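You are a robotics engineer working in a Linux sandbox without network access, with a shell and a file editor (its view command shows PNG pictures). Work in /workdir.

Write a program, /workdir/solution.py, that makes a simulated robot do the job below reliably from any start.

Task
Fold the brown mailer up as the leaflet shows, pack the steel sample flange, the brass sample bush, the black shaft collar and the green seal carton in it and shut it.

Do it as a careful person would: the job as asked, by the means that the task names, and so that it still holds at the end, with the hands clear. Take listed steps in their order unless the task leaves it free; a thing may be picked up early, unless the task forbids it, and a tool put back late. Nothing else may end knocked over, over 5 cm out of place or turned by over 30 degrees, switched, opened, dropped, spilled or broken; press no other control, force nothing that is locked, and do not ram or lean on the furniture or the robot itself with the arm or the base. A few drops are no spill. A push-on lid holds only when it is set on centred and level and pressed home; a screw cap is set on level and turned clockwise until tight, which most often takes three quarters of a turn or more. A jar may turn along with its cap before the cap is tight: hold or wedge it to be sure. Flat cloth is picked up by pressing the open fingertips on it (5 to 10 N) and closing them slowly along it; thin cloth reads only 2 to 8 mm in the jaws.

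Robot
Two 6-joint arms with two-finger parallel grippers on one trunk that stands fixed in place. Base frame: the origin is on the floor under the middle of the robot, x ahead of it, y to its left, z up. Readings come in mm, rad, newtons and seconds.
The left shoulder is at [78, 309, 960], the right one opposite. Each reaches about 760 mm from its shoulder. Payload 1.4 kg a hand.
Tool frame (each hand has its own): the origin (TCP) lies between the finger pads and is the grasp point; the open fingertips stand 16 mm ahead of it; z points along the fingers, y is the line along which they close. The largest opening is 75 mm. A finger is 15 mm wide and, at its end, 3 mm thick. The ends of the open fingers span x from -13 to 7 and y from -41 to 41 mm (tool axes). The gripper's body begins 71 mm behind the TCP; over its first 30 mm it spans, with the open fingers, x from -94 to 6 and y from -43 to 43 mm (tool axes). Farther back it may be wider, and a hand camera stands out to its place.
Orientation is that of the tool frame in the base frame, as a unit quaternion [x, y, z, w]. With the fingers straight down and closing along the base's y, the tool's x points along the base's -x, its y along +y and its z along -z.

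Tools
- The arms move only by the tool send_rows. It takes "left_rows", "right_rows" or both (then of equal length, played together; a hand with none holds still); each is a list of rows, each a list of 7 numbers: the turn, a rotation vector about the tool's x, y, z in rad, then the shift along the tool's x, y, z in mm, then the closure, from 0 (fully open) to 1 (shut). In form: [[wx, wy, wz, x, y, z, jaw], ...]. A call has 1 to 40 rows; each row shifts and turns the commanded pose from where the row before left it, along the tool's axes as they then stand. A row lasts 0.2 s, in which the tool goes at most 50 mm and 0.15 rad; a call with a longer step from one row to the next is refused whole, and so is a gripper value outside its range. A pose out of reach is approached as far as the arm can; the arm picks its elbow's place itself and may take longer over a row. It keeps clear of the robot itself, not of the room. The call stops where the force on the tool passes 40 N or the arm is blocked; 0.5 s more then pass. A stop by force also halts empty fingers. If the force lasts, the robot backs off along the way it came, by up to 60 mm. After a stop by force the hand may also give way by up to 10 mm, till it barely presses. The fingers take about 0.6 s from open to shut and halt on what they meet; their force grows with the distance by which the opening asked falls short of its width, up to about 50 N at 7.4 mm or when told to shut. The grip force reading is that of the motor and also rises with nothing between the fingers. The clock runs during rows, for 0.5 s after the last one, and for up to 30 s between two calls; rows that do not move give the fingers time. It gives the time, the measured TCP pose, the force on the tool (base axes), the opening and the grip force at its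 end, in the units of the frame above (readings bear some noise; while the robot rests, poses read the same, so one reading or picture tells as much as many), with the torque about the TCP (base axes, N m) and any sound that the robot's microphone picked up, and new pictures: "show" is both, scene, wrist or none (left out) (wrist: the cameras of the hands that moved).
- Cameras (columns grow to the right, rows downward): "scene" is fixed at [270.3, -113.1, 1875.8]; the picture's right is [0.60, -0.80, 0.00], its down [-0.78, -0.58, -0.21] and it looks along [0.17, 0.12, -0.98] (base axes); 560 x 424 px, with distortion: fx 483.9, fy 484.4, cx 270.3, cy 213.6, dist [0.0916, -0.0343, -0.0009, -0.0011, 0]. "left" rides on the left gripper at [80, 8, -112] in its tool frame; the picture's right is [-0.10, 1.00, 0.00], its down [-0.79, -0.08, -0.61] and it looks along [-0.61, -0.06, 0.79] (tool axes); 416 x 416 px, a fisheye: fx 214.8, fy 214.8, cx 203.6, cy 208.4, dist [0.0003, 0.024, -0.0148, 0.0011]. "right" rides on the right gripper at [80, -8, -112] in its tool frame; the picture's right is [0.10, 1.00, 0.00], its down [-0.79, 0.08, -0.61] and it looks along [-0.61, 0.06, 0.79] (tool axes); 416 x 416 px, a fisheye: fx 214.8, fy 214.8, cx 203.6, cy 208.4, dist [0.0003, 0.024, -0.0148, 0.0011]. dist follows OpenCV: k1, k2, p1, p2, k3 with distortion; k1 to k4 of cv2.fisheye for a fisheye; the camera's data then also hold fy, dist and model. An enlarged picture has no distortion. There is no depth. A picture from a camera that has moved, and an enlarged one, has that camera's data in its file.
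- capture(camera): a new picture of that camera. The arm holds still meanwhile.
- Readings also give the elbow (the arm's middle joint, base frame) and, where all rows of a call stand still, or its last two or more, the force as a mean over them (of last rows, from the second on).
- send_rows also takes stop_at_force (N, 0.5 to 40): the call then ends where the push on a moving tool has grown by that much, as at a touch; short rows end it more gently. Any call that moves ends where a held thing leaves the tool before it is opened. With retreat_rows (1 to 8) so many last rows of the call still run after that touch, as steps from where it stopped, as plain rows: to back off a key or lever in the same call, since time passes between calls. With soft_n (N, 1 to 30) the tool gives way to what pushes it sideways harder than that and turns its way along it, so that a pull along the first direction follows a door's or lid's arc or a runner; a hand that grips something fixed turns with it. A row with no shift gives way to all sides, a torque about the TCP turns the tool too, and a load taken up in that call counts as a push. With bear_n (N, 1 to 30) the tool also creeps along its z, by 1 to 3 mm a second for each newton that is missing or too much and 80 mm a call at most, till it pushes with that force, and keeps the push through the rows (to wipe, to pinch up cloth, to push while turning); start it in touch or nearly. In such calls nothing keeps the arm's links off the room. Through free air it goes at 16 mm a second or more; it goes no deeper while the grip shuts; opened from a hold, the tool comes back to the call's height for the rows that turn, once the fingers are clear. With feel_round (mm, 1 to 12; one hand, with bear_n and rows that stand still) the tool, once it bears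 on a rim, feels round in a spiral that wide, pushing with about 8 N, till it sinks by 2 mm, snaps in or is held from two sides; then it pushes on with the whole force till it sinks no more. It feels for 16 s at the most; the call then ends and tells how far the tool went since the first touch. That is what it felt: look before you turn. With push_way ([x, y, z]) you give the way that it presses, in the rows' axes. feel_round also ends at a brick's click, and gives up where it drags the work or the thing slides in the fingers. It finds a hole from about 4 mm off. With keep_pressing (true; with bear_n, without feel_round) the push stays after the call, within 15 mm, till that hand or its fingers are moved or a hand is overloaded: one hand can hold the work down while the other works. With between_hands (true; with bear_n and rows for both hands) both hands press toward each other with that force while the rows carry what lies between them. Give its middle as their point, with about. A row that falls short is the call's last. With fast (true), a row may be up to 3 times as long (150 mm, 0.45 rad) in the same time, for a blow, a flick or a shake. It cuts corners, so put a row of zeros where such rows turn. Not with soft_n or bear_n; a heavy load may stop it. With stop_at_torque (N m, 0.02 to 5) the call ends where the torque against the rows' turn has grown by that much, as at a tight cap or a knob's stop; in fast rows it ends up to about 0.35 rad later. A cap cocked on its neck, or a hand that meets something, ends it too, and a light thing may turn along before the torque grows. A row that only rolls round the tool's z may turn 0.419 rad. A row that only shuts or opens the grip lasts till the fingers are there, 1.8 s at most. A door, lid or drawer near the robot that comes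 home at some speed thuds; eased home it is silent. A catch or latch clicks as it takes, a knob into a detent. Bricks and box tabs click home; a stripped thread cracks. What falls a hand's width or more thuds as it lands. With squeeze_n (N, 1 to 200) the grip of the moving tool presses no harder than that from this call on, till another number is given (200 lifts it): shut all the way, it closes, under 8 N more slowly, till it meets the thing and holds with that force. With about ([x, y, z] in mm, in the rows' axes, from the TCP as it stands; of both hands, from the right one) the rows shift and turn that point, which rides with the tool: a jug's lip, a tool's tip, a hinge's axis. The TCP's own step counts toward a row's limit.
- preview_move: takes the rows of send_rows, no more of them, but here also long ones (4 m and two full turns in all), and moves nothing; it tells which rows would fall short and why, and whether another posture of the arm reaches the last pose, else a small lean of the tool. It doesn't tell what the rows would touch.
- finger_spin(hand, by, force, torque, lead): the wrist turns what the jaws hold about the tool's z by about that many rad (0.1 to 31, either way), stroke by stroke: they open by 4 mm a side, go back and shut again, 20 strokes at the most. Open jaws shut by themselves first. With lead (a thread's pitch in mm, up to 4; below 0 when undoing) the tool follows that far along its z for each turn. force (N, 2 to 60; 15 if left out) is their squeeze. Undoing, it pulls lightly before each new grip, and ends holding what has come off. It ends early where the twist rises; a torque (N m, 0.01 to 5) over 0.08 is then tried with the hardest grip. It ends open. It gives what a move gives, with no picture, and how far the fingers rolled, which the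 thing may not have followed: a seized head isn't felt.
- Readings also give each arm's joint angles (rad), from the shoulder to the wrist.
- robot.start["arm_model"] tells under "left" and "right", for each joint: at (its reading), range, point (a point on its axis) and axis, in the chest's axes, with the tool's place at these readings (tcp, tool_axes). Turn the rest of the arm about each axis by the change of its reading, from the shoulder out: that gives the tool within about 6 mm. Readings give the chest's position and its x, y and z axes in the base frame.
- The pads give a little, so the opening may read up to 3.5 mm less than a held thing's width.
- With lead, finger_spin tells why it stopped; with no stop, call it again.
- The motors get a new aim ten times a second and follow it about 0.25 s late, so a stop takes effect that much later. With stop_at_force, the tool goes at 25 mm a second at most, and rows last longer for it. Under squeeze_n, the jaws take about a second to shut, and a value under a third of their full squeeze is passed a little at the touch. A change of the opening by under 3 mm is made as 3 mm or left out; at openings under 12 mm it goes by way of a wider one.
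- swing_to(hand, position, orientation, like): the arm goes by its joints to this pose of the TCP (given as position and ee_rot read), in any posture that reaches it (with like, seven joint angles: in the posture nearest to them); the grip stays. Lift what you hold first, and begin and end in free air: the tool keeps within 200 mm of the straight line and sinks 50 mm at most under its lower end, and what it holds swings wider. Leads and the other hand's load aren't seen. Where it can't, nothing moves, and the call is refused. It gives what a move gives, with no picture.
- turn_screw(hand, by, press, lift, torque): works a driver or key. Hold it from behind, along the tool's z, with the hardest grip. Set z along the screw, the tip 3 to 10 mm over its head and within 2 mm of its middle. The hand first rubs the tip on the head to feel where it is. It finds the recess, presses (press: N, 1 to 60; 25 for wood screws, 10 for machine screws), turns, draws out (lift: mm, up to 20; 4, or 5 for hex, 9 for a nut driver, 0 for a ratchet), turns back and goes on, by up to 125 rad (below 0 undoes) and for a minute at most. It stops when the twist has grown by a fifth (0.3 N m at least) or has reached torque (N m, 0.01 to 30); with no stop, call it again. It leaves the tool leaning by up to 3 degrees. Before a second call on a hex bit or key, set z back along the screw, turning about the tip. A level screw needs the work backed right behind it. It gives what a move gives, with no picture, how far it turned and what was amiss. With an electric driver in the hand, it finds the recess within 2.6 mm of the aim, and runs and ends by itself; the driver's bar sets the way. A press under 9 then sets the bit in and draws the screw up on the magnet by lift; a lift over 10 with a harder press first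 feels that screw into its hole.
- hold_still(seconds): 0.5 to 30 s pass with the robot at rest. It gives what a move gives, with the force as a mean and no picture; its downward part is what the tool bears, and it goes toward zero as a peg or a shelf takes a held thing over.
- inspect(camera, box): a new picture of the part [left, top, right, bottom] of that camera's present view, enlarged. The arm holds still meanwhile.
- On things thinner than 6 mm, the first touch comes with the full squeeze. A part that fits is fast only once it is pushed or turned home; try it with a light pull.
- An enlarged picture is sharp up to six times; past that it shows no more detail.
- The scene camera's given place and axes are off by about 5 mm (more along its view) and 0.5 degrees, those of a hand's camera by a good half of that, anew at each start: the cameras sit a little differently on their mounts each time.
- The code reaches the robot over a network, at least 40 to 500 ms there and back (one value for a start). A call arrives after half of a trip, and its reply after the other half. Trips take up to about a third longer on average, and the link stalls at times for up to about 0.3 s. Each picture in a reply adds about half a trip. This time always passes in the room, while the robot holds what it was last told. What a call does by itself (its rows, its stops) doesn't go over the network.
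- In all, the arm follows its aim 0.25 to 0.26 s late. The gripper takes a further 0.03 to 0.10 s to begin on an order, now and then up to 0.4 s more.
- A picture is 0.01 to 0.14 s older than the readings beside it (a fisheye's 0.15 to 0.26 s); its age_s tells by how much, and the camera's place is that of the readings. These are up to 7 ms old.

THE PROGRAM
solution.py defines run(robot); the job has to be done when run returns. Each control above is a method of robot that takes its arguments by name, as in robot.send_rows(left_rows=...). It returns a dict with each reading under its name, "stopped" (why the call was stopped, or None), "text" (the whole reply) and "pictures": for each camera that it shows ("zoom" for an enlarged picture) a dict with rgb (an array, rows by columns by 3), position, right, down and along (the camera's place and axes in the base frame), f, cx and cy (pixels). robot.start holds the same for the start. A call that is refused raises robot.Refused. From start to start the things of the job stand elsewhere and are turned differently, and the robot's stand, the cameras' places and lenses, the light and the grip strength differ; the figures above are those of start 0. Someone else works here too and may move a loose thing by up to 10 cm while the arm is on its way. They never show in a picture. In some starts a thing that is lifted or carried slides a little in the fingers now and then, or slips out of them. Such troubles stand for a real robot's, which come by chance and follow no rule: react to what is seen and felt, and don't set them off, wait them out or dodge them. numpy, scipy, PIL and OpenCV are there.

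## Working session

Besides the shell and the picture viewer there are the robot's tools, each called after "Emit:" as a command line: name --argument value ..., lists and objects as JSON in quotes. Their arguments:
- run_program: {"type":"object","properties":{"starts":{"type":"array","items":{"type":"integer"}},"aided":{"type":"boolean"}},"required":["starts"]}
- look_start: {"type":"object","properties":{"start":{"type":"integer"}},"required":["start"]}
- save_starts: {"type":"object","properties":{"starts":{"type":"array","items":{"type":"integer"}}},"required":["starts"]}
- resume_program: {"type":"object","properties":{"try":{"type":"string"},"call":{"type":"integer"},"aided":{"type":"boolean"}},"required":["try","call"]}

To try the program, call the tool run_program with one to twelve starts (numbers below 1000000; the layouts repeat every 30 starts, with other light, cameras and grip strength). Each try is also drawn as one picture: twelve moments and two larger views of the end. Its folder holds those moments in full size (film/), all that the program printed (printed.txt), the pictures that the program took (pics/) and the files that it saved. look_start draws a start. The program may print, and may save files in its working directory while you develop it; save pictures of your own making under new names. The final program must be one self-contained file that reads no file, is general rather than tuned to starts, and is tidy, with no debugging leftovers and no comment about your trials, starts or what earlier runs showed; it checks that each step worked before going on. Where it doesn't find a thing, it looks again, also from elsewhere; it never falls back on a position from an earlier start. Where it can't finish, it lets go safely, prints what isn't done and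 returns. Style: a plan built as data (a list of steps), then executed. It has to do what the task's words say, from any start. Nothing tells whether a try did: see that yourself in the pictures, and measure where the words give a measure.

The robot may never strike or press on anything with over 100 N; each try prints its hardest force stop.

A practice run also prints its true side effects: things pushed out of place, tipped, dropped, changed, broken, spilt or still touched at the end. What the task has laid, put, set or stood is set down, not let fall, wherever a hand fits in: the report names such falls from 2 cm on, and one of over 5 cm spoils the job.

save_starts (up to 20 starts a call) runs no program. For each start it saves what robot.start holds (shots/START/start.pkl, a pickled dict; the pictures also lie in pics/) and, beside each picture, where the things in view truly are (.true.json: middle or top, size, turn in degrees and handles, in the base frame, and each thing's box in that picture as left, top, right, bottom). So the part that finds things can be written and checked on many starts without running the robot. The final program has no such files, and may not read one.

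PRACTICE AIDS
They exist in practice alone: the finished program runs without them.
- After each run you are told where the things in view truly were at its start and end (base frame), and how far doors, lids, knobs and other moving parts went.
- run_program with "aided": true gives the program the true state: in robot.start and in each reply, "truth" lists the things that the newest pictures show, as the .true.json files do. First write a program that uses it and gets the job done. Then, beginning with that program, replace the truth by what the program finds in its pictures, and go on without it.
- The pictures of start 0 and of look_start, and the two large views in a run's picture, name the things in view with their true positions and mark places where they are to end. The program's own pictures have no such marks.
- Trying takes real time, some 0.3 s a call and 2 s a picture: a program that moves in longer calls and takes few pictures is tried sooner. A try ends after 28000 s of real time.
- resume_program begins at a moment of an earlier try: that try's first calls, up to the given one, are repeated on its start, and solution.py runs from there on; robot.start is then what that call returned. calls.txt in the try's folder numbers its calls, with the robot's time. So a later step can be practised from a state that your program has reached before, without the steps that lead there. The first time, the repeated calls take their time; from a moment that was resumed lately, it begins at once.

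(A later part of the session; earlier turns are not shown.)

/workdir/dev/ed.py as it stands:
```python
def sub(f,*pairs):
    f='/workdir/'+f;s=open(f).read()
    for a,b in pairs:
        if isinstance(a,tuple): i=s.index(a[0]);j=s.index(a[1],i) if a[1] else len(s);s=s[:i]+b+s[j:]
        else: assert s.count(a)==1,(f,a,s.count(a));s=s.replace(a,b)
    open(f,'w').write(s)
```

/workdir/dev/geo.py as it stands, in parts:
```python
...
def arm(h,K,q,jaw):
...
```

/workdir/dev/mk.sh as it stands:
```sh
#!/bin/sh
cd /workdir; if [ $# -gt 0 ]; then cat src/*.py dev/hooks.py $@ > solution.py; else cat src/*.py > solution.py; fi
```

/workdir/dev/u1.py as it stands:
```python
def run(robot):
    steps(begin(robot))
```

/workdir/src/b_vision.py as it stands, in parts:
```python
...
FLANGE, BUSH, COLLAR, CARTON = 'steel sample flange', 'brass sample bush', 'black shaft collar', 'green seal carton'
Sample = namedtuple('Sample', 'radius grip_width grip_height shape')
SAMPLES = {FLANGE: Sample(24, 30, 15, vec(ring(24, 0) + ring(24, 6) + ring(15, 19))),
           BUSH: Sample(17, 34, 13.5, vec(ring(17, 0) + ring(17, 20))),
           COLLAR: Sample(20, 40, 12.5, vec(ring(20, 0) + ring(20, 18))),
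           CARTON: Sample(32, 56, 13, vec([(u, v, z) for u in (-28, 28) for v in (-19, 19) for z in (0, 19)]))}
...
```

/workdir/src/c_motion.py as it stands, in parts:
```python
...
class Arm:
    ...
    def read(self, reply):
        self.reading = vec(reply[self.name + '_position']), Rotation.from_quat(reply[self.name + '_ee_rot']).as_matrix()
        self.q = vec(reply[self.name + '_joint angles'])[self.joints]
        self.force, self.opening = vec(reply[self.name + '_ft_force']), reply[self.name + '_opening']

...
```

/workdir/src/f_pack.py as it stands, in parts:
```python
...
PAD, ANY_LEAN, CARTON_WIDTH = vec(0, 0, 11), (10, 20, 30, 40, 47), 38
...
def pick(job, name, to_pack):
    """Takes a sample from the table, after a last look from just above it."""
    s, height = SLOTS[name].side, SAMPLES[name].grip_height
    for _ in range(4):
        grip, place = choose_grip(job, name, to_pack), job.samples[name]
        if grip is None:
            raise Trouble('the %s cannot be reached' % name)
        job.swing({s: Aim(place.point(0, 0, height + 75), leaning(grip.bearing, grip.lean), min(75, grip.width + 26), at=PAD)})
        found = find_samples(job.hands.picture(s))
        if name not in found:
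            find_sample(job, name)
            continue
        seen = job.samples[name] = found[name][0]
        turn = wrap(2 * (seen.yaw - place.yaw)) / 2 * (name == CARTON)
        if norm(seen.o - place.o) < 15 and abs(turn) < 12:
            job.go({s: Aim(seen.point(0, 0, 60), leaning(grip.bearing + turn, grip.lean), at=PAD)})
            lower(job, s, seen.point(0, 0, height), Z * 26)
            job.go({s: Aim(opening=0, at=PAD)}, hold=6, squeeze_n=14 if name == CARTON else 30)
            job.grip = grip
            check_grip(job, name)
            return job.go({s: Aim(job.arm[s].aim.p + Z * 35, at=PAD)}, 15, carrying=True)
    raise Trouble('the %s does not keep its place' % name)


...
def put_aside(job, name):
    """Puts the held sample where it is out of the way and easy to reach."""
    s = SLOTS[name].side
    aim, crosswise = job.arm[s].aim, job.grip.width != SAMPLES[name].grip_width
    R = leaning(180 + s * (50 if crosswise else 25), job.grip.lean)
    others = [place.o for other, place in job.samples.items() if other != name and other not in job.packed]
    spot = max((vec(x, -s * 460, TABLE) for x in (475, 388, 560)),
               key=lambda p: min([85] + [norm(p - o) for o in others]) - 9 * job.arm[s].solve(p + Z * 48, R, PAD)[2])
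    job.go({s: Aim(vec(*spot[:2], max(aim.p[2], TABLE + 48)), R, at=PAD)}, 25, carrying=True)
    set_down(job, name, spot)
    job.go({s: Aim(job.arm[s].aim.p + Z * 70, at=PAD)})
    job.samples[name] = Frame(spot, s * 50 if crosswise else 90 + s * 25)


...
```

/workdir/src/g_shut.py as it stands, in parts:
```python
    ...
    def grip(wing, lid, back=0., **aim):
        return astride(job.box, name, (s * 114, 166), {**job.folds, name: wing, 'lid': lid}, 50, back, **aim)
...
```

View /tmp/a.png

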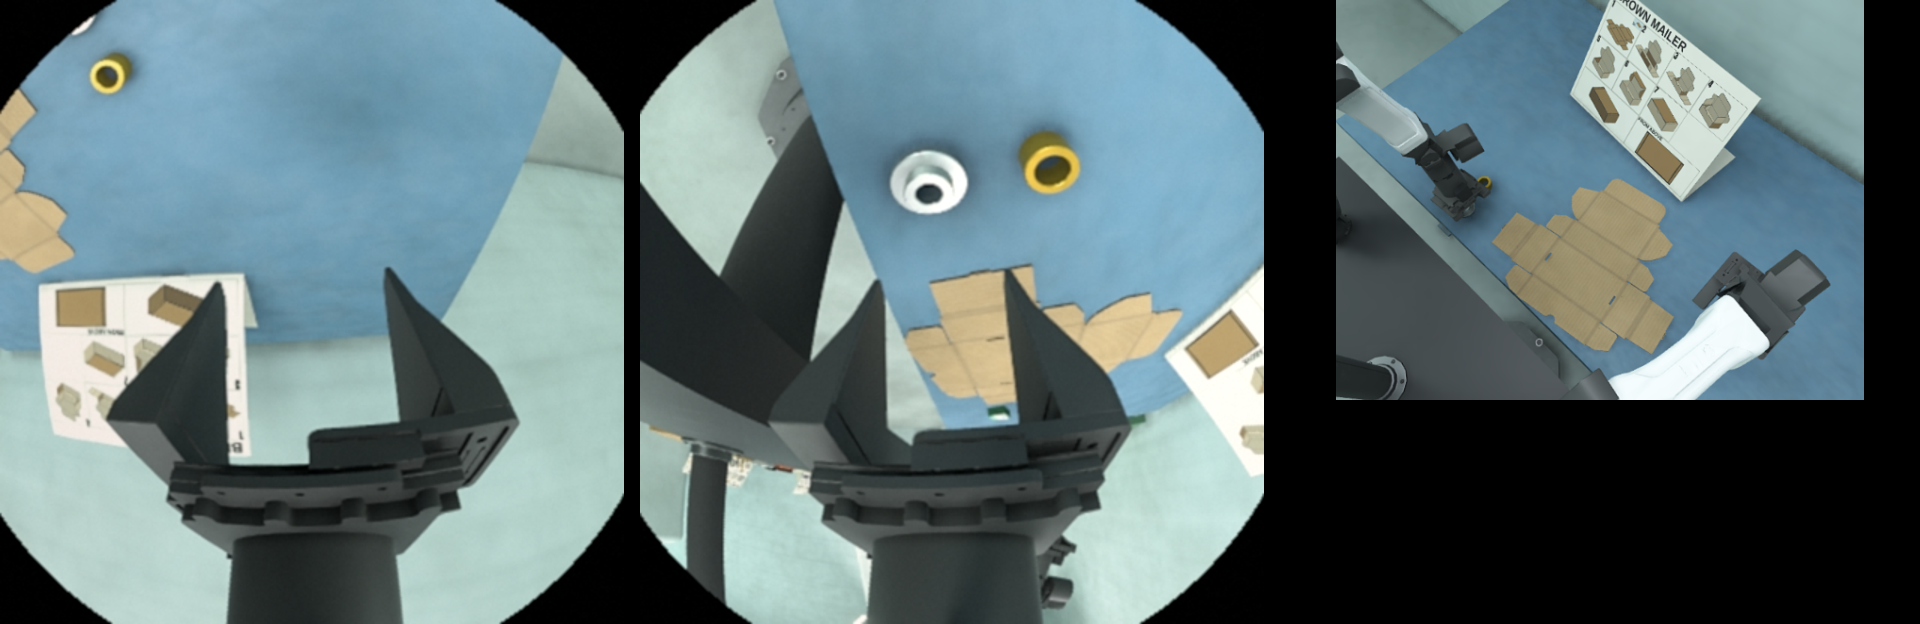

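```bash
cd /workdir; cat dev/ed.py; python3 - <<'E'
exec(open('/workdir/dev/ed.py').read())
sub('src/f_pack.py',
("""            job.grip = grip
""","""            by_foot = name == FLANGE and job.arm[s].opening > 40
            job.grip = grip._replace(width=2 * SAMPLES[name].radius) if by_foot else grip
"""),
("job.grip.width != SAMPLES[name].grip_width","name == CARTON and job.grip.width == CARTON_WIDTH"))
sub('src/b_vision.py',("Sample(24, 30, 15,","Sample(24, 30, 16,"))
E
sh dev/mk.sh dev/u1.py; python3 dev/dry2.py dev/u1.py 14 | tail -3
```

```text
def sub(f,*pairs):
    f='/workdir/'+f;s=open(f).read()
    for a,b in pairs:
        if isinstance(a,tuple): i=s.index(a[0]);j=s.index(a[1],i) if a[1] else len(s);s=s[:i]+b+s[j:]
        else: assert s.count(a)==1,(f,a,s.count(a));s=s.replace(a,b)
    open(f,'w').write(s)
  ~rl shut_lid:103/stand_back:78 g130 h54 t140 x267..544 j0.46 l0 m99 l.lid:-1 l.fl:-1 l.lw:3 
The mailer is folded, packed and shut.
== c3 t0 end
```

Emit:
run_program --starts '[0,5,11,18,24,27]' --aided true

```text
start 0: the program ran to its end; ended at 784 s after 441 calls; force stops 0; side effects: none; picture: runs/057_start0/film.png
truly, at the start (base frame, mm): brown mailer middle [533.0, -89.0, 721.0], turned 50.0 degrees; steel sample flange middle [601.0, 240.0, 729.0], turned -136.0 degrees; brown mailer inside top [529.0, -87.0, 723.0], turned 50.0 degrees; brass sample bush middle [542.0, 153.0, 730.0], turned -73.0 degrees; black shaft collar middle [563.0, -438.0, 729.0], turned 21.0 degrees; green seal carton middle [560.0, -297.0, 729.0], turned -30.0 degrees; brown mailer left inner wall middle [412.0, -231.0, 721.0], turned to -0.0 degrees (shut 90.0, open 0.0); brown mailer left wall top middle [432.0, -207.0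, 721.0], turned to -0.0 degrees (shut 90.0, open 0.0)
truly, at the end (base frame, mm): brown mailer middle [384.0, 10.0, 721.0], turned -90.0 degrees; steel sample flange middle [388.0, 457.0, 729.0], turned -142.0 degrees; brown mailer inside top [388.0, 10.0, 723.0], turned -90.0 degrees; brass sample bush middle [565.0, 452.0, 730.0], turned -83.0 degrees; black shaft collar middle [563.0, -438.0, 729.0], turned 21.0 degrees; green seal carton middle [473.0, -463.0, 729.0], turned -66.0 degrees; brown mailer left lid wing middle [451.0, 114.0, 828.0], turned to -0.5 degrees (shut 90.0, open 0.0); brown mailer tuck flap middle [463.0, 11.0, 903.0], turned to -1.4 degrees (shut 90.0, open 0.0); brown mailer lid middle [452.0, 11.0, 828.0], turned to 1.0 degrees (shut 90.0, open 0.0); brown mailer right lid wing middle [453.0, -92.0, 828.0], turned to -1.2 degrees (shut 90.0, open 0.0); brown mailer left front ear middle [342.0, 103.0, 755.0], turned to 82.6 degrees (shut 90.0, open 0.0); brown mailer left inner wall middle [383.0, 185.0, 766.0], turned to 1.0 degrees (shut 90.0, open 0.0); brown mailer left back ear middle [418.0, 106.0, 752.0], turned to 76.9 degrees (shut 90.0, open 0.0); brown mailer left wall top middle [383.0, 158.0, 750.0], turned to 1.0 degrees (shut 90.0, open 0.0); brown mailer left outer wall middle [383.0, 129.0, 735.0], turned to 27.8 degrees (shut 90.0, open 0.0); brown mailer front wall middle [322.0, 10.0, 748.0], turned to 68.0 degrees (shut 90.0, open 0.0)
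truly, parts that move: brown mailer left inner wall turns from 90 (shut) to 0 (open) degrees: -0 at the start, -0 to 7.7 on the way, 1 at the end; brown mailer left wall top turns from 90 (shut) to 0 (open) degrees: -0 at the start, -0 to 8.7 on the way, 1 at the end; brown mailer left front ear turns from 90 (shut) to 0 (open) degrees: -0 at the start, -11 to 160.8 on the way, 82.6 at the end; brown mailer left outer wall turns from 90 (shut) to 0 (open) degrees: -0 at the start, -1.1 to 86.5 on the way, 27.8 at the end; brown mailer left back ear turns from 90 (shut) to 0 (open) degrees: 0 at the start, -13.8 to 152.1 on the way, 76.9 at the end; brown mailer right lid wing turns from 90 (shut) to 0 (open) degrees: 0 at the start, -1.9 to 0.4 on the way, -1.2 at the end; brown mailer front wall turns from 90 (shut) to 0 (open) degrees: 0 at the start, 0 to 141.7 on the way, 68 at the end; brown mailer tuck flap turns from 90 (shut) to 0 (open) degrees: -0 at the start, -1.7 to 5.8 on the way, -1.4 at the end
Could not clear the left of the table: the steel sample flange is not in the fingers.
Could not roll and lock the right side: the tab has not clicked.
Could not roll and lock the right side: the tab has not clicked.
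Could not roll and lock the right side: the tab has not clicked.
Could not roll and lock the right side: the tab has not clicked.
Not done: roll and lock the right side; roll and lock the left side; pack the steel sample flange; pack the brass sample bush; pack the black shaft collar; pack the green seal carton; fold the left wing in; fold the right wing in; fold the flap; shut the lid.

start 5: the program ran to its end; ended at 652 s after 352 calls; force stops 0; side effects: none; picture: runs/057_start5/film.png
truly, at the start (base frame, mm): brown mailer middle [381.0, 29.0, 721.0], turned -103.0 degrees; steel sample flange middle [369.0, 367.0, 729.0], turned -158.0 degrees; brown mailer inside top [385.0, 28.0, 723.0], turned -103.0 degrees; brass sample bush middle [642.0, 194.0, 730.0], turned 106.0 degrees; black shaft collar middle [421.0, -310.0, 729.0], turned -79.0 degrees; green seal carton middle [534.0, -273.0, 729.0], turned -59.0 degrees; brown mailer right wall top middle [345.0, -122.0, 721.0], turned to -0.0 degrees (shut 90.0, open 0.0); brown mailer right inner wall middle [338.0, -153.0, 721.0], turned to -0.0 degrees (shut 90.0, open 0.0); brown mailer right outer wall middle [353.0, -91.0, 721.0], turned to -0.0 degrees (shut 90.0, open 0.0); brown mailer right front ear middle [278.0, -63.0, 721.0], turned to -0.0 degrees (shut 90.0, open 0.0); brown mailer right back ear middle [432.0, -99.0, 721.0], turned to 0.0 degrees (shut 90.0, open 0.0); brown mailer front wall middle [302.0, 47.0, 721.0], turned to 0.0 degrees (shut 90.0, open 0.0); brown mailer back wall middle [459.0, 10.0, 721.0], turned to -0.0 degrees (shut 90.0, open 0.0); brown mailer right lid wing middle [513.0, -108.0, 721.0], turned to 0.0 degrees (shut 90.0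, open 0.0); brown mailer lid middle [536.0, -8.0, 721.0], turned to -0.0 degrees (shut 90.0, open 0.0); brown mailer left front ear middle [329.0, 156.0, 721.0], turned to -0.0 degrees (shut 90.0, open 0.0)
truly, at the end (base frame, mm): brown mailer middle [416.0, -20.0, 721.0], turned -97.0 degrees; steel sample flange middle [477.0, 453.0, 729.0], turned -168.0 degrees; brown mailer inside top [420.0, -20.0, 723.0], turned -97.0 degrees; brass sample bush middle [562.0, 453.0, 730.0], turned 98.0 degrees; black shaft collar middle [396.0, -458.0, 729.0], turned -69.0 degrees; green seal carton middle [567.0, -454.0, 729.0], turned -61.0 degrees; brown mailer right lid wing middle [474.0, -131.0, 828.0], turned to 0.4 degrees (shut 90.0, open 0.0); brown mailer tuck flap middle [500.0, -30.0, 902.0], turned to -0.5 degrees (shut 90.0, open 0.0); brown mailer left lid wing middle [499.0, 74.0, 828.0], turned to 0.9 degrees (shut 90.0, open 0.0); brown mailer right front ear middle [374.0, -108.0, 751.0], turned to 83.2 degrees (shut 90.0, open 0.0); brown mailer left front ear middle [388.0, 94.0, 750.0], turned to 32.4 degrees (shut 90.0, open 0.0); brown mailer lid middle [487.0, -28.0, 828.0], turned to 1.0 degrees (shut 90.0, open 0.0); brown mailer right back ear middle [439.0, -118.0, 753.0], turned to 77.4 degrees (shut 90.0, open 0.0); brown mailer left back ear middle [472.0, 82.0, 751.0], turned to 38.8 degrees (shut 90.0, open 0.0); brown mailer left inner wall middle [438.0, 162.0, 737.0], turned to -0.6 degrees (shut 90.0, open 0.0); brown mailer right outer wall middle [401.0, -141.0, 722.0], turned to 0.8 degrees (shut 90.0, open 0.0)
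truly, parts that move: brown mailer right wall top turns from 90 (shut) to 0 (open) degrees: -0 at the start, -0 to 0.8 on the way, 0.8 at the end; brown mailer right inner wall turns from 90 (shut) to 0 (open) degrees: -0 at the start, -0 to 0.4 on the way, 0.4 at the end; brown mailer right outer wall turns from 90 (shut) to 0 (open) degrees: -0 at the start, -0 to 8.2 on the way, 0.8 at the end; brown mailer right front ear turns from 90 (shut) to 0 (open) degrees: -0 at the start, -13.9 to 161.5 on the way, 83.2 at the end; brown mailer right back ear turns from 90 (shut) to 0 (open) degrees: 0 at the start, -12.1 to 153.4 on the way, 77.4 at the end; brown mailer front wall turns from 90 (shut) to 0 (open) degrees: 0 at the start, 0 to 143.1 on the way, 85.6 at the end; brown mailer back wall turns from 90 (shut) to 0 (open) degrees: -0 at the start, -0 to 141.9 on the way, 79 at the end; brown mailer right lid wing turns from 90 (shut) to 0 (open) degrees: 0 at the start, 0 to 0.5 on the way, 0.4 at the end
Could not clear the left of the table: the steel sample flange is not in the fingers.
Could not raise the left side: the left outer panel stands at 3 degrees only.
Could not raise the left side: the left outer panel stands at 3 degrees only.
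Could not raise the left side: the left outer panel stands at 4 degrees only.
Could not raise the left side: the left outer panel stands at 4 degrees only.
Not done: raise the left side; raise the right side; roll and lock the right side; roll and lock the left side; pack the steel sample flange; pack the brass sample bush; pack the black shaft collar; pack the green seal carton; fold the left wing in; fold the right wing in; fold the flap; shut the lid.

start 11: the program ran to its end; ended at 615 s after 343 calls; force stops 0; side effects: sample box front is still touched; picture: runs/057_start11/film.png
truly, at the start (base frame, mm): brown mailer middle [470.0, -146.0, 721.0], turned -53.0 degrees; steel sample flange middle [533.0, 315.0, 729.0], turned 157.0 degrees; brown mailer inside top [474.0, -144.0, 723.0], turned -53.0 degrees; brass sample bush middle [483.0, 210.0, 730.0], turned 140.0 degrees; black shaft collar middle [455.0, -424.0, 729.0], turned 147.0 degrees; green seal carton middle [669.0, -376.0, 729.0], turned -179.0 degrees; brown mailer front wall middle [406.0, -194.0, 721.0], turned to 0.0 degrees (shut 90.0, open 0.0); brown mailer right front ear middle [474.0, -283.0, 721.0], turned to -0.0 degrees (shut 90.0, open 0.0); brown mailer left front ear middle [340.0, -103.0, 721.0], turned to -0.0 degrees (shut 90.0, open 0.0); brown mailer left inner wall middle [359.0, 4.0, 721.0], turned to -0.0 degrees (shut 90.0, open 0.0); brown mailer left wall top middle [378.0, -22.0, 721.0], turned to -0.0 degrees (shut 90.0, open 0.0); brown mailer right outer wall middle [544.0, -244.0, 721.0], turned to -0.0 degrees (shut 90.0, open 0.0); brown mailer left outer wall middle [397.0, -48.0, 721.0], turned to -0.0 degrees (shut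 90.0, open 0.0); brown mailer right wall top middle [563.0, -270.0, 721.0], turned to -0.0 degrees (shut 90.0, open 0.0); brown mailer right inner wall middle [582.0, -295.0, 721.0], turned to -0.0 degrees (shut 90.0, open 0.0); brown mailer back wall middle [535.0, -98.0, 721.0], turned to -0.0 degrees (shut 90.0, open 0.0)
truly, at the end (base frame, mm): brown mailer middle [426.0, -21.0, 722.0], turned -96.0 degrees; steel sample flange middle [484.0, 368.0, 729.0], turned 139.0 degrees; brown mailer inside top [430.0, -22.0, 723.0], turned -96.0 degrees; brass sample bush middle [404.0, 453.0, 730.0], turned 130.0 degrees; black shaft collar middle [455.0, -424.0, 729.0], turned 147.0 degrees; green seal carton middle [578.0, -456.0, 729.0], turned -129.0 degrees; brown mailer right front ear middle [386.0, -110.0, 750.0], turned to 83.1 degrees (shut 90.0, open 0.0); brown mailer front wall middle [374.0, -16.0, 750.0], turned to 88.1 degrees (shut 90.0, open 0.0); brown mailer right outer wall middle [413.0, -143.0, 722.0], turned to 0.8 degrees (shut 90.0, open 0.0); brown mailer right back ear middle [451.0, -119.0, 753.0], turned to 78.9 degrees (shut 90.0, open 0.0); brown mailer right wall top middle [410.0, -175.0, 722.0], turned to 0.8 degrees (shut 90.0, open 0.0); brown mailer back wall middle [483.0, -27.0, 750.0], turned to 79.2 degrees (shut 90.0, open 0.0); brown mailer right inner wall middle [406.0, -206.0, 724.0], turned to 0.4 degrees (shut 90.0, open 0.0); brown mailer right lid wing middle [486.0, -131.0, 828.0], turned to 0.3 degrees (shut 90.0, open 0.0); brown mailer lid middle [497.0, -29.0, 828.0], turned to 0.9 degrees (shut 90.0, open 0.0); brown mailer left lid wing middle [506.0, 74.0, 828.0], turned to 6.0 degrees (shut 90.0, open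 0.0)
truly, parts that move: brown mailer front wall turns from 90 (shut) to 0 (open) degrees: 0 at the start, 0 to 142.6 on the way, 88.1 at the end; brown mailer right front ear turns from 90 (shut) to 0 (open) degrees: -0 at the start, -13 to 161.6 on the way, 83.1 at the end; brown mailer left front ear turns from 90 (shut) to 0 (open) degrees: -0 at the start, -13 to 69.3 on the way, 33.3 at the end; brown mailer left inner wall turns from 90 (shut) to 0 (open) degrees: -0 at the start, -0.8 to 8.2 on the way, -0.7 at the end; brown mailer left wall top turns from 90 (shut) to 0 (open) degrees: -0 at the start, -0.1 to 24.2 on the way, 24.2 at the end; brown mailer right outer wall turns from 90 (shut) to 0 (open) degrees: -0 at the start, -0 to 8.2 on the way, 0.8 at the end; brown mailer left outer wall turns from 90 (shut) to 0 (open) degrees: -0 at the start, -0 to 4.5 on the way, 0.1 at the end; brown mailer right wall top turns from 90 (shut) to 0 (open) degrees: -0 at the start, -0 to 0.8 on the way, 0.8 at the end
Could not clear the left of the table: the steel sample flange does not keep its place.
Could not clear the left of the table: a move was stopped: stopped in row 5 (left hand): the held thing left the tool; the commanded pose is now the measured one.
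Could not raise the left side: the left outer panel stands at 3 degrees only.
Could not raise the left side: the left outer panel stands at 5 degrees only.
Could not raise the left side: the left outer panel stands at 5 degrees only.
Could not raise the left side: the left outer panel stands at 5 degrees only.

start 18: the program ran to its end; ended at 637 s after 351 calls; force stops 0; side effects: sample box front is still touched; picture: runs/057_start18/film.png
truly, at the start (base frame, mm): brown mailer middle [342.0, -94.0, 721.0], turned -82.0 degrees; steel sample flange middle [280.0, 221.0, 729.0], turned 166.0 degrees; brown mailer inside top [346.0, -93.0, 723.0], turned -82.0 degrees; brass sample bush middle [354.0, 233.0, 730.0], turned -38.0 degrees; black shaft collar middle [445.0, -372.0, 729.0], turned 124.0 degrees; green seal carton middle [354.0, -369.0, 729.0], turned 108.0 degrees; brown mailer left inner wall middle [315.0, 91.0, 721.0], turned to -0.0 degrees (shut 90.0, open 0.0); brown mailer left wall top middle [320.0, 60.0, 721.0], turned to -0.0 degrees (shut 90.0, open 0.0); brown mailer right outer wall middle [360.0, -215.0, 721.0], turned to -0.0 degrees (shut 90.0, open 0.0); brown mailer right wall top middle [365.0, -247.0, 721.0], turned to -0.0 degrees (shut 90.0, open 0.0); brown mailer right front ear middle [280.0, -216.0, 721.0], turned to -0.0 degrees (shut 90.0, open 0.0); brown mailer left outer wall middle [324.0, 28.0, 721.0], turned to -0.0 degrees (shut 90.0, open 0.0); brown mailer right inner wall middle [369.0, -278.0, 721.0], turned to -0.0 degrees (shut 90.0, open 0.0); brown mailer left back ear middle [404.0, 29.0, 721.0], turned to 0.0 degrees (shut 90.0, open 0.0); brown mailer left front ear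 middle [248.0, 6.0, 721.0], turned to -0.0 degrees (shut 90.0, open 0.0); brown mailer right back ear middle [437.0, -193.0, 721.0], turned to 0.0 degrees (shut 90.0, open 0.0)
truly, at the end (base frame, mm): brown mailer middle [428.0, -5.0, 722.0], turned -94.0 degrees; steel sample flange middle [499.0, 470.0, 729.0], turned -130.0 degrees; brown mailer inside top [432.0, -5.0, 723.0], turned -94.0 degrees; black shaft collar middle [445.0, -372.0, 729.0], turned 124.0 degrees; green seal carton middle [354.0, -369.0, 729.0], turned 108.0 degrees; brown mailer right front ear middle [391.0, -95.0, 750.0], turned to 82.0 degrees (shut 90.0, open 0.0); brown mailer front wall middle [375.0, -1.0, 750.0], turned to 88.1 degrees (shut 90.0, open 0.0); brown mailer right outer wall middle [419.0, -127.0, 722.0], turned to 0.8 degrees (shut 90.0, open 0.0); brown mailer right back ear middle [456.0, -100.0, 753.0], turned to 80.5 degrees (shut 90.0, open 0.0); brown mailer right wall top middle [417.0, -159.0, 722.0], turned to 0.7 degrees (shut 90.0, open 0.0); brown mailer back wall middle [484.0, -9.0, 750.0], turned to 79.4 degrees (shut 90.0, open 0.0); brown mailer left lid wing middle [503.0, 93.0, 828.0], turned to 4.9 degrees (shut 90.0, open 0.0); brown mailer right inner wall middle [414.0, -190.0, 723.0], turned to 0.3 degrees (shut 90.0, open 0.0); brown mailer right lid wing middle [490.0, -112.0, 828.0], turned to 0.3 degrees (shut 90.0, open 0.0); brown mailer lid middle [498.0, -10.0, 828.0], turned to 1.4 degrees (shut 90.0, open 0.0); brown mailer left front ear middle [395.0, 107.0, 749.0], turned to 32.9 degrees (shut 90.0, open 0.0)
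truly, parts that move: brown mailer left inner wall turns from 90 (shut) to 0 (open) degrees: -0 at the start, -0.8 to 9 on the way, -0.6 at the end; brown mailer left wall top turns from 90 (shut) to 0 (open) degrees: -0 at the start, -0 to 26.3 on the way, 26.3 at the end; brown mailer right outer wall turns from 90 (shut) to 0 (open) degrees: -0 at the start, -0.1 to 9 on the way, 0.8 at the end; brown mailer right wall top turns from 90 (shut) to 0 (open) degrees: -0 at the start, -0 to 0.7 on the way, 0.7 at the end; brown mailer right front ear turns from 90 (shut) to 0 (open) degrees: -0 at the start, -8.9 to 161.5 on the way, 82 at the end; brown mailer left outer wall turns from 90 (shut) to 0 (open) degrees: -0 at the start, -0 to 4.5 on the way, 0 at the end; brown mailer right inner wall turns from 90 (shut) to 0 (open) degrees: -0 at the start, -0 to 0.3 on the way, 0.3 at the end; brown mailer left back ear turns from 90 (shut) to 0 (open) degrees: 0 at the start, -11.9 to 65.5 on the way, 35.8 at the end
Could not clear the left of the table: a move was stopped: stopped in row 2 (left hand): the held thing left the tool; the commanded pose is now the measured one.
Could not clear the left of the table: a move was stopped: stopped in row 2 (left hand): the held thing left the tool; the commanded pose is now the measured one.
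Could not fold the front wall up: the front panel stands at 124 degrees only.
Could not raise the left side: the left outer panel stands at 4 degrees only.
Could not raise the left side: the left outer panel stands at 6 degrees only.
Could not raise the left side: the left outer panel stands at 6 degrees only.

start 24: the program ran to its end; ended at 678 s after 387 calls; force stops 0; side effects: none; picture: runs/057_start24/film.png
truly, at the start (base frame, mm): brown mailer middle [473.0, -49.0, 721.0], turned -91.0 degrees; steel sample flange middle [593.0, 198.0, 729.0], turned -28.0 degrees; brown mailer inside top [477.0, -49.0, 723.0], turned -91.0 degrees; brass sample bush middle [677.0, 139.0, 730.0], turned -61.0 degrees; black shaft collar middle [437.0, -379.0, 729.0], turned -39.0 degrees; green seal carton middle [636.0, -343.0, 729.0], turned -45.0 degrees; brown mailer right front ear middle [392.0, -161.0, 721.0], turned to -0.0 degrees (shut 90.0, open 0.0); brown mailer right wall top middle [470.0, -204.0, 721.0], turned to -0.0 degrees (shut 90.0, open 0.0); brown mailer right inner wall middle [470.0, -236.0, 721.0], turned to -0.0 degrees (shut 90.0, open 0.0); brown mailer right outer wall middle [471.0, -172.0, 721.0], turned to -0.0 degrees (shut 90.0, open 0.0); brown mailer front wall middle [392.0, -48.0, 721.0], turned to 0.0 degrees (shut 90.0, open 0.0); brown mailer right back ear middle [550.0, -163.0, 721.0], turned to 0.0 degrees (shut 90.0, open 0.0); brown mailer back wall middle [553.0, -50.0, 721.0], turned to -0.0 degrees (shut 90.0, open 0.0); brown mailer left front ear middle [395.0, 64.0, 721.0], turned to -0.0 degrees (shut 90.0, open 0.0); brown mailer right lid wing middle [631.0, -155.0, 721.0], turned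 to 0.0 degrees (shut 90.0, open 0.0); brown mailer left outer wall middle [474.0, 73.0, 721.0], turned to -0.0 degrees (shut 90.0, open 0.0)
truly, at the end (base frame, mm): brown mailer middle [428.0, 13.0, 721.0], turned -90.0 degrees; steel sample flange middle [413.0, 457.0, 729.0], turned -52.0 degrees; brown mailer inside top [432.0, 13.0, 723.0], turned -90.0 degrees; brass sample bush middle [585.0, 454.0, 730.0], turned -71.0 degrees; black shaft collar middle [437.0, -379.0, 729.0], turned -39.0 degrees; green seal carton middle [582.0, -457.0, 729.0], turned -66.0 degrees; brown mailer right lid wing middle [515.0, -89.0, 824.0], turned to 11.2 degrees (shut 90.0, open 0.0); brown mailer left lid wing middle [518.0, 117.0, 823.0], turned to 0.5 degrees (shut 90.0, open 0.0); brown mailer left inner wall middle [428.0, 179.0, 780.0], turned to 1.1 degrees (shut 90.0, open 0.0); brown mailer left wall top middle [428.0, 155.0, 760.0], turned to 1.1 degrees (shut 90.0, open 0.0); brown mailer left front ear middle [396.0, 106.0, 751.0], turned to 82.5 degrees (shut 90.0, open 0.0); brown mailer right front ear middle [395.0, -84.0, 751.0], turned to 69.1 degrees (shut 90.0, open 0.0); brown mailer left back ear middle [469.0, 107.0, 755.0], turned to 80.3 degrees (shut 90.0, open 0.0); brown mailer right back ear middle [469.0, -81.0, 755.0], turned to 77.9 degrees (shut 90.0, open 0.0); brown mailer left outer wall middle [428.0, 130.0, 740.0], turned to 38.4 degrees (shut 90.0, open 0.0); brown mailer tuck flap middle [546.0, 14.0, 892.0], turned to -0.4 degrees (shut 90.0, open 0.0)
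truly, parts that move: brown mailer right front ear turns from 90 (shut) to 0 (open) degrees: -0 at the start, -9.3 to 146.4 on the way, 69.1 at the end; brown mailer right wall top turns from 90 (shut) to 0 (open) degrees: -0 at the start, -0 to 56.9 on the way, 27 at the end; brown mailer right inner wall turns from 90 (shut) to 0 (open) degrees: -0 at the start, -1 to 12.3 on the way, -0.6 at the end; brown mailer right outer wall turns from 90 (shut) to 0 (open) degrees: -0 at the start, -0.2 to 14.4 on the way, 0 at the end; brown mailer front wall turns from 90 (shut) to 0 (open) degrees: 0 at the start, 0 to 140.9 on the way, 84 at the end; brown mailer right back ear turns from 90 (shut) to 0 (open) degrees: 0 at the start, -14.7 to 154.4 on the way, 77.9 at the end; brown mailer back wall turns from 90 (shut) to 0 (open) degrees: -0 at the start, -0 to 143.2 on the way, 69.8 at the end; brown mailer left front ear turns from 90 (shut) to 0 (open) degrees: -0 at the start, -9.3 to 161.1 on the way, 82.5 at the end
Could not fold the right ears in: the right back ear panel stands at 16 degrees only.
Could not raise the right side: the right outer panel stands at 6 degrees only.
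Could not raise the right side: the right outer panel stands at 6 degrees only.
Could not raise the right side: the right outer panel stands at 6 degrees only.
Could not raise the right side: the right outer panel stands at 6 degrees only.
Not done: raise the right side; roll and lock the right side; roll and lock the left side; pack the steel sample flange; pack the brass sample bush; pack the black shaft collar; pack the green seal carton; fold the left wing in; fold the right wing in; fold the flap; shut the lid.

start 27: the program ran to its end; ended at 778 s after 440 calls; force stops 0; side effects: sample box left dust is still touched; picture: runs/057_start27/film.png
truly, at the start (base frame, mm): brown mailer middle [396.0, 22.0, 721.0], turned 65.0 degrees; steel sample flange middle [309.0, 255.0, 729.0], turned 63.0 degrees; brown mailer inside top [392.0, 24.0, 723.0], turned 65.0 degrees; brass sample bush middle [511.0, 339.0, 730.0], turned 103.0 degrees; black shaft collar middle [335.0, -333.0, 729.0], turned 163.0 degrees; green seal carton middle [541.0, -326.0, 729.0], turned -6.0 degrees; brown mailer back wall middle [323.0, 56.0, 721.0], turned to -0.0 degrees (shut 90.0, open 0.0); brown mailer right back ear middle [371.0, 157.0, 721.0], turned to 0.0 degrees (shut 90.0, open 0.0); brown mailer right lid wing middle [294.0, 183.0, 721.0], turned to 0.0 degrees (shut 90.0, open 0.0); brown mailer lid middle [251.0, 89.0, 721.0], turned to -0.0 degrees (shut 90.0, open 0.0); brown mailer left inner wall middle [317.0, -147.0, 721.0], turned to -0.0 degrees (shut 90.0, open 0.0); brown mailer left wall top middle [331.0, -118.0, 721.0], turned to -0.0 degrees (shut 90.0, open 0.0); brown mailer right outer wall middle [447.0, 133.0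, 721.0], turned to -0.0 degrees (shut 90.0, open 0.0); brown mailer left outer wall middle [344.0, -89.0, 721.0], turned to -0.0 degrees (shut 90.0, open 0.0); brown mailer tuck flap middle [183.0, 121.0, 721.0], turned to -0.0 degrees (shut 90.0, open 0.0); brown mailer right wall top middle [461.0, 163.0, 721.0], turned to -0.0 degrees (shut 90.0, open 0.0)
truly, at the end (base frame, mm): brown mailer middle [368.0, 36.0, 722.0], turned -90.0 degrees; steel sample flange middle [391.0, 475.0, 729.0], turned 99.0 degrees; brass sample bush middle [565.0, 471.0, 730.0], turned 93.0 degrees; black shaft collar middle [387.0, -352.0, 729.0], turned 163.0 degrees; green seal carton middle [475.0, -436.0, 729.0], turned 52.0 degrees; brown mailer left lid wing middle [427.0, 139.0, 829.0], turned to -4.8 degrees (shut 90.0, open 0.0); brown mailer right front ear middle [318.0, -72.0, 752.0], turned to 36.3 degrees (shut 90.0, open 0.0); brown mailer front wall middle [306.0, 36.0, 748.0], turned to 68.4 degrees (shut 90.0, open 0.0); brown mailer right outer wall middle [368.0, -87.0, 725.0], turned to 6.2 degrees (shut 90.0, open 0.0); brown mailer right back ear middle [404.0, -70.0, 750.0], turned to 44.3 degrees (shut 90.0, open 0.0); brown mailer left back ear middle [399.0, 129.0, 750.0], turned to 81.4 degrees (shut 90.0, open 0.0); brown mailer left inner wall middle [369.0, 204.0, 776.0], turned to 1.0 degrees (shut 90.0, open 0.0); brown mailer left wall top middle [369.0, 179.0, 757.0], turned to 1.0 degrees (shut 90.0, open 0.0); brown mailer right wall top middle [367.0, -119.0, 729.0], turned to 0.8 degrees (shut 90.0, open 0.0); brown mailer lid middle [425.0, 36.0, 830.0], turned to -1.0 degrees (shut 90.0, open 0.0); brown mailer right lid wing middle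 [425.0, -67.0, 830.0], turned to -1.3 degrees (shut 90.0, open 0.0)
truly, parts that move: brown mailer back wall turns from 90 (shut) to 0 (open) degrees: -0 at the start, -0.1 to 143.3 on the way, 88.1 at the end; brown mailer right back ear turns from 90 (shut) to 0 (open) degrees: 0 at the start, -15.1 to 96.2 on the way, 44.3 at the end; brown mailer right lid wing turns from 90 (shut) to 0 (open) degrees: 0 at the start, -2.5 to 0.4 on the way, -1.3 at the end; brown mailer lid turns from 90 (shut) to 0 (open) degrees: -0 at the start, -16.2 to 36.5 on the way, -1 at the end; brown mailer left inner wall turns from 90 (shut) to 0 (open) degrees: -0 at the start, -0 to 7.3 on the way, 1 at the end; brown mailer left wall top turns from 90 (shut) to 0 (open) degrees: -0 at the start, -0 to 8.4 on the way, 1 at the end; brown mailer right outer wall turns from 90 (shut) to 0 (open) degrees: -0 at the start, -0 to 88.8 on the way, 6.2 at the end; brown mailer left outer wall turns from 90 (shut) to 0 (open) degrees: -0 at the start, -0 to 88.1 on the way, 35.4 at the end
Could not clear the right of the table: the black shaft collar is not in the fingers.
Could not clear the left of the table: a move was stopped: stopped in row 3 (left hand): the held thing left the tool; the commanded pose is now the measured one.
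Could not roll and lock the right side: the tab has not clicked.
Could not roll and lock the right side: the tab has not clicked.
Could not roll and lock the right side: the tab has not clicked.
Could not roll and lock the right side: the tab has not clicked.
```

```bash
cd /workdir; for s in 0 5 11 18 27; do echo; echo "#### $s"; sed -n '/ 4 clear/,/ 5 bring/p' runs/057_start$s/log.txt | cut -c1-150; done
```

```text
#### 0
== c60 t119 4 clear the left of the table
c66 L 292,166,89 e-1,-1,-2 F-1,2,2 op56
c68 L 297,158,58 e-1,1,-2 F-1,3,-0 op56 [flange 653,257,9]
c69 L 296,158,41 e-1,1,-1 F1,1,1 op56 [flange 696,270,9]
c70 L 297,158,15 e-1,2,-2 F-1,2,1 op56
c71 L 299,154,16 e1,-2,-0 F-1,-0,0
TROUBLE Trouble('the steel sample flange is not in the fingers')
== c71 t135 4 stand clear
c72 L 299,155,16 e-1,1,-0 F-2,1,2 op22
c73 L 279,197,84 e0,-1,-0 F1,-2,-2 op22
c74 L 278,199,127 e-1,1,-3 F0,-1,-2 op22
== c75 t144 4 clear the left of the table
c83 L 378,108,93 e1,-2,2 F-4,5,0 op56
c89 L 383,107,95 e3,-2,4 F-2,3,0 op56
c91 L 383,106,60 e1,1,0 F-4,6,0 op56
c92 L 382,105,43 e-1,1,1 F1,1,1 op56
c93 L 383,105,16 e-0,1,0 F-0,1,0 op56
c94 L 384,102,17 e1,-2,2 F-1,2,1 op29
c95 L 376,111,32 e-7,8,-18 F-1,1,-3 op29 [flange 683,270,24 tilt 3]
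c96 L 317,463,46 e-5,3,-4 F3,-1,-4 op29 [flange 379,454,38 tilt 1]
c97 L 317,463,36 e-5,3,-4 F-1,1,-0 op29 [flange 380,454,29 tilt 1]
c98 L 324,459,16 e-2,2,-1 F-2,1,2 op29 [flange 388,457,10]
c99 L 326,459,17 e1,2,-1 F-1,-1,1 op38
c100 L 326,458,88 e0,1,0 F2,1,-1 op38
c101 L 192,152,87 e-1,1,-1 F-0,2,-1 op60
c103 L 191,152,60 e0,1,-0 F0,-0,2 op60
c104 L 192,152,39 e1,1,-0 F0,-1,1 op60
c105 L 190,151,13 e-0,2,-0 F-0,0,1 op60
c106 L 191,151,13 e0,1,-0 F-0,-0,4 op34
c107 L 189,154,45 e-1,4,-4 F1,-1,-1 op34 [bush 538,154,41 tilt 1]
c108 L 430,333,45 e-2,5,-3 F-3,2,-1 op34 [bush 558,453,41 tilt 1]
c109 L 431,332,35 e-1,4,-3 F0,0,1 op34 [bush 559,453,30 tilt 1]
c110 L 432,328,14 e-1,3,-1 F-2,1,0 op34 [bush 564,451,10]
c111 L 435,326,14 e2,2,-0 F-1,2,0 op42
c112 L 435,326,84 e1,1,-0 F-2,0,-1 op42
== c112 t212 5 bring the blank to the work place

#### 5
== c68 t131 4 clear the left of the table
c76 L -330,-87,92 e-1,0,1 F-1,2,1 op56
c78 L -329,-88,59 e-0,-2,-1 F-0,-0,3 op56 [flange 352,317,9]
c79 L -329,-88,40 e0,-2,-2 F0,1,2 op56 [flange 344,294,9]
c80 L -328,-86,14 e1,-2,-3 F-0,0,-1 op56
c81 L -329,-86,14 e1,-2,-4 F-1,-0,1
TROUBLE Trouble('the steel sample flange is not in the fingers')
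== c81 t153 4 stand clear
c82 L -327,-87,12 e2,-1,-2 F0,0,1 op22
c83 L -333,-121,92 e-3,3,3 F0,1,-2 op22
c84 L -330,-124,130 e-0,-0,0 F0,0,-2 op22
== c85 t160 4 clear the left of the table
c93 L -254,-95,93 e-1,0,2 F0,1,0 op56
c95 L -252,-94,59 e-0,-0,-1 F-0,0,1 op56
c96 L -252,-95,41 e-0,-2,-1 F-1,-0,0 op56
c97 L -251,-93,16 e0,-1,-1 F-0,-0,2 op56
c98 L -250,-95,14 e1,-3,-3 F-1,-1,2 op29
c99 L -251,-96,50 e1,-3,-2 F-0,0,-2 op29 [flange 343,294,45]
c100 L -438,-5,48 e1,-3,-4 F2,-2,-2 op29 [flange 473,454,41 tilt 1]
c101 L -438,-5,35 e1,-3,-6 F1,1,-0 op29 [flange 474,454,28 tilt 1]
c102 L -438,-2,16 e2,-3,-3 F2,-2,0 op29 [flange 477,453,10 tilt 1]
c103 L -438,2,17 e1,1,-3 F0,-1,1 op38
c104 L -437,0,87 e2,-1,-2 F1,-1,-2 op38
c105 L -221,222,89 e1,1,0 F1,-5,0 op60
c107 L -222,220,60 e1,1,0 F0,-1,1 op60
c108 L -224,220,41 e0,1,2 F0,1,-0 op60
c109 L -225,218,12 e-1,-0,-0 F0,-0,1 op60
c110 L -224,219,12 e0,0,-0 F0,-3,2 op34 [bush 643,196,10]
c111 L -223,212,38 e1,-7,-9 F1,-1,-2 op34 [bush 636,198,36 tilt 2]
c112 L -457,78,44 e1,-3,-4 F0,-1,-1 op34 [bush 559,454,42 tilt 1]
c113 L -458,78,35 e-1,-3,-3 F-0,1,-0 op34 [bush 560,455,34 tilt 1]
c114 L -456,80,10 e1,-4,-4 F1,-1,0 op34 [bush 562,453,10 tilt 1]
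c115 L -458,82,11 e-0,-2,-3 F1,-2,1 op42
c116 L -458,83,82 e-1,-1,-2 F0,-0,-1 op42
== c116 t216 5 bring the blank to the work place

#### 11
== c56 t103 4 clear the left of the table
c62 L -342,321,91 e0,-1,0 F-0,-2,1 op56
c66 L -341,322,92 e1,-1,1 F-1,-2,-0 op56
c70 L -342,323,92 e0,-1,1 F-0,-1,0 op56
c74 L -343,321,91 e-1,-2,-0 F-2,-2,-0 op56
TROUBLE Trouble('the steel sample flange does not keep its place')
== c77 t130 4 stand clear
== c79 t135 4 clear the left of the table
c85 L -340,324,92 e1,1,1 F-1,-1,0 op56
c87 L -335,327,61 e-0,-0,1 F-2,-2,1 op56
c88 L -335,326,43 e-1,-1,1 F1,-1,-0 op56
c89 L -336,327,16 e-2,-0,1 F0,0,0 op56
c90 L -335,326,14 e-1,-1,-1 F0,-0,2 op29
c91 L -338,322,44 e-4,-6,-6 F-0,0,-1 op29 [flange 528,315,39 tilt 1]
   !! stopped in row 5 (left hand): the held thing left the tool; the commanded pose is now the measured one
c92 L -446,309,48 e0,0,0 F1,0,-1 [flange 484,368,9]
TROUBLE Trouble('a move was stopped: stopped in row 5 (left hand): the held thing left the tool; the commanded pose is now the measured one')
== c92 t160 4 stand clear
c93 L -447,308,48 e-0,-1,0 F0,1,-2 op22
c94 L -479,288,124 e-1,-1,0 F1,-0,-2 op22
c95 L -478,291,132 e-1,1,2 F1,-1,-1 op22
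== c96 t167 4 clear the left of the table
c102 L -292,222,89 e-1,-1,0 F-1,1,1 op60
c104 L -285,220,59 e-2,-1,-1 F-0,0,0 op60
c105 L -284,220,39 e-1,-1,-0 F-0,1,1 op60
c106 L -283,220,14 e-1,-1,-0 F-0,1,1 op60
c107 L -284,220,12 e-2,-1,-1 F-0,-0,2 op33
c108 L -286,219,45 e-4,-3,-3 F-1,0,-2 op33 [bush 481,211,43 tilt 1]
c109 L -529,298,47 e-1,-4,-2 F1,-3,0 op33 [bush 403,452,45]
c110 L -529,300,36 e-2,-2,-2 F1,0,-0 op33 [bush 403,453,33]
c111 L -529,300,13 e-3,-4,-1 F-0,-0,2 op33 [bush 404,453,10]
c112 L -529,300,12 e-3,-4,-1 F-1,-1,1 op42
c113 L -526,305,85 e-0,1,2 F-0,-0,-1 op42
== c113 t196 5 bring the blank to the work place

#### 18
== c49 t93 4 clear the left of the table
c59 L -323,-11,91 e1,1,-0 F0,2,0 op56
c61 L -320,-19,58 e-0,-1,-2 F-1,0,1 op56
c62 L -320,-21,39 e-0,-2,-3 F-0,-0,1 op56
c63 L -321,-18,17 e-1,-1,-2 F-1,-1,0 op56
c64 L -322,-19,15 e-3,-2,-4 F-1,-1,0 op46
   !! stopped in row 2 (left hand): the held thing left the tool; the commanded pose is now the measured one
c65 L -320,-14,39 e0,0,0 F1,1,-1 op12 [flange 278,221,9]
TROUBLE Trouble('a move was stopped: stopped in row 2 (left hand): the held thing left the tool; the commanded pose is now the measured one')
== c65 t118 4 stand clear
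c66 L -321,-13,40 e-1,1,1 F0,-0,-1 op34
c67 L -347,-11,122 e-2,0,3 F0,0,-1 op34
c68 L -346,-10,132 e-1,1,2 F-0,1,-1 op34
== c69 t126 4 clear the left of the table
c73 L -310,204,231 e1,-3,-4 F-1,-2,0
c79 L -324,-10,93 e1,4,2 F1,1,-1 op56
c81 L -319,-19,60 e0,1,-0 F-1,2,1 op56
c82 L -321,-21,41 e-1,-2,-1 F-1,0,1 op56
c83 L -321,-21,15 e-2,-3,-2 F-1,1,2 op56
c84 L -321,-21,14 e-2,-3,-2 F-1,0,1 op46
   !! stopped in row 2 (left hand): the held thing left the tool; the commanded pose is now the measured one
c85 L -320,-18,39 e0,0,0 F-0,-0,-2 op31 [flange 276,221,9]
TROUBLE Trouble('a move was stopped: stopped in row 2 (left hand): the held thing left the tool; the commanded pose is now the measured one')
== c85 t155 4 stand clear
c86 L -319,-16,41 e0,2,2 F-1,1,-1 op53
c87 L -343,-13,122 e1,1,3 F-0,-0,-1 op53
c88 L -343,-12,132 e1,2,2 F0,-1,-2 op53
== c89 t163 4 clear the left of the table
c91 L -470,145,213 e1,-4,3 F0,2,-0
c97 L -473,150,205 e-2,1,-5 F0,0,1
c99 L -323,-16,93 e2,0,2 F0,1,-0 op56
c101 L -321,-23,58 e-0,-0,-2 F-1,-0,1 op56
c102 L -321,-25,40 e-1,-3,-2 F1,0,1 op56
c103 L -322,-22,16 e-2,-2,-2 F0,0,1 op56
c104 L -322,-22,16 e-2,-1,-2 F-0,-1,2 op29
c105 L -324,-21,52 e-3,-1,-1 F-0,0,-2 op29 [flange 278,222,45]
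c106 L -538,231,49 e0,-4,-4 F1,-2,-2 op29 [flange 493,467,43 tilt 1]
c107 L -538,229,35 e1,-6,-6 F0,-1,-0 op29 [flange 490,466,28 tilt 2]
c108 L -539,235,16 e0,-4,-4 F1,-3,-1 op29 [flange 497,469,10 tilt 1]
c109 L -540,241,17 e-1,1,-3 F0,-1,0 op39 [flange 499,470,9]
c110 L -539,236,89 e-0,-4,-0 F0,-2,-1 op39
c111 L -327,63,88 e1,1,-0 F1,1,0 op60
c113 L -323,55,58 e1,-2,-2 F-0,-0,2 op60
c114 L -324,55,37 e0,-2,-3 F1,-0,1 op60
c115 L -325,56,13 e0,-3,-3 F0,1,1 op60
c116 L -325,55,11 e-1,-3,-4 F-0,0,1 op33
c117 L -325,55,49 e0,-4,-2 F-0,0,-3 op33 [bush 353,233,47]
c118 L -525,314,44 e1,-5,-6 F2,-6,-0 op33 [bush 573,463,39 tilt 2]
c119 L -525,315,31 e1,-4,-7 F-0,-2,0 op33 [bush 576,464,27 tilt 1]
c120 L -526,319,15 e1,-3,-3 F1,-3,0 op33 [bush 581,466,14 tilt 1]
c121 L -526,323,15 e0,1,-2 F-0,1,-0 op42 [bush 582,467,10]
c122 L -526,322,86 e0,0,-1 F1,-2,-0 op42
== c122 t221 5 bring the blank to the work place

#### 27
== c74 t141 4 clear the left of the table
c75 R -346,-169,213 e2,-5,3 F-0,-2,0
c80 L 179,178,93 e-0,-1,2 F0,-1,0 op56
c82 L 172,179,59 e-1,2,-1 F-1,-0,1 op56
c83 L 172,180,40 e-1,2,-2 F0,0,0 op56
c84 L 173,177,16 e-1,2,-1 F-1,-1,1 op56
c85 L 174,179,15 e0,4,-2 F-0,1,2 op29 [flange 308,254,10]
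   !! stopped in row 3 (left hand): the held thing left the tool; the commanded pose is now the measured one
c86 L 174,176,54 e0,0,0 F0,-0,-3 op9 [flange 304,254,9]
TROUBLE Trouble('a move was stopped: stopped in row 3 (left hand): the held thing left the tool; the commanded pose is now the measured one')
== c86 t159 4 stand clear
c87 L 175,176,57 e1,-1,3 F0,-0,-0 op31
c88 L 189,198,136 e-0,1,2 F-1,1,-0 op31
c89 L 189,198,136 e-0,1,2 F-1,-0,-1 op31
== c90 t167 4 clear the left of the table
c96 L 177,182,93 e0,-2,2 F1,0,0 op56
c98 L 170,182,59 e-1,1,-1 F0,1,1 op56
c99 L 169,184,40 e-2,2,-2 F-1,0,1 op56
c100 L 171,182,16 e-2,2,-2 F-1,-1,1 op56
c101 L 171,183,15 e-1,4,-2 F-1,-1,2 op29
c102 L 171,183,51 e-2,4,-1 F0,0,-3 op29 [flange 303,254,46]
c103 L 406,201,48 e-4,4,-5 F-2,2,-0 op29 [flange 385,473,43 tilt 1]
c104 L 408,201,36 e-2,3,-4 F1,0,0 op29 [flange 387,474,31 tilt 1]
c105 L 410,198,14 e-2,3,-4 F-1,1,-1 op29 [flange 391,475,10 tilt 1]
c106 L 410,197,14 e-2,2,-4 F-1,1,-0 op38
c107 L 411,196,88 e-2,1,0 F-0,-0,-2 op38
c108 L 336,36,88 e-3,1,-0 F-2,2,-1 op60
c110 L 337,34,59 e-1,1,-1 F-0,-0,1 op60
c111 L 337,34,38 e-1,1,-1 F-0,0,1 op60
c112 L 338,33,14 e-1,1,-1 F-1,-0,0 op60
c113 L 339,34,12 e-0,2,-2 F-1,1,2 op33
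c114 L 337,37,45 e-3,5,-4 F-0,1,-2 op33 [bush 507,339,42 tilt 1]
c115 L 480,46,44 e-3,5,-6 F-3,3,-1 op33 [bush 559,472,42 tilt 1]
c116 L 482,46,33 e-1,4,-5 F-0,0,-0 op33 [bush 560,472,30 tilt 1]
c117 L 481,41,12 e-1,3,-4 F-4,4,3 op33 [bush 565,471,10 tilt 1]
c118 L 483,39,13 e1,0,-3 F-1,2,1 op42
c119 L 483,40,83 e0,2,-3 F1,-2,-1 op42
== c119 t217 5 bring the blank to the work place
```

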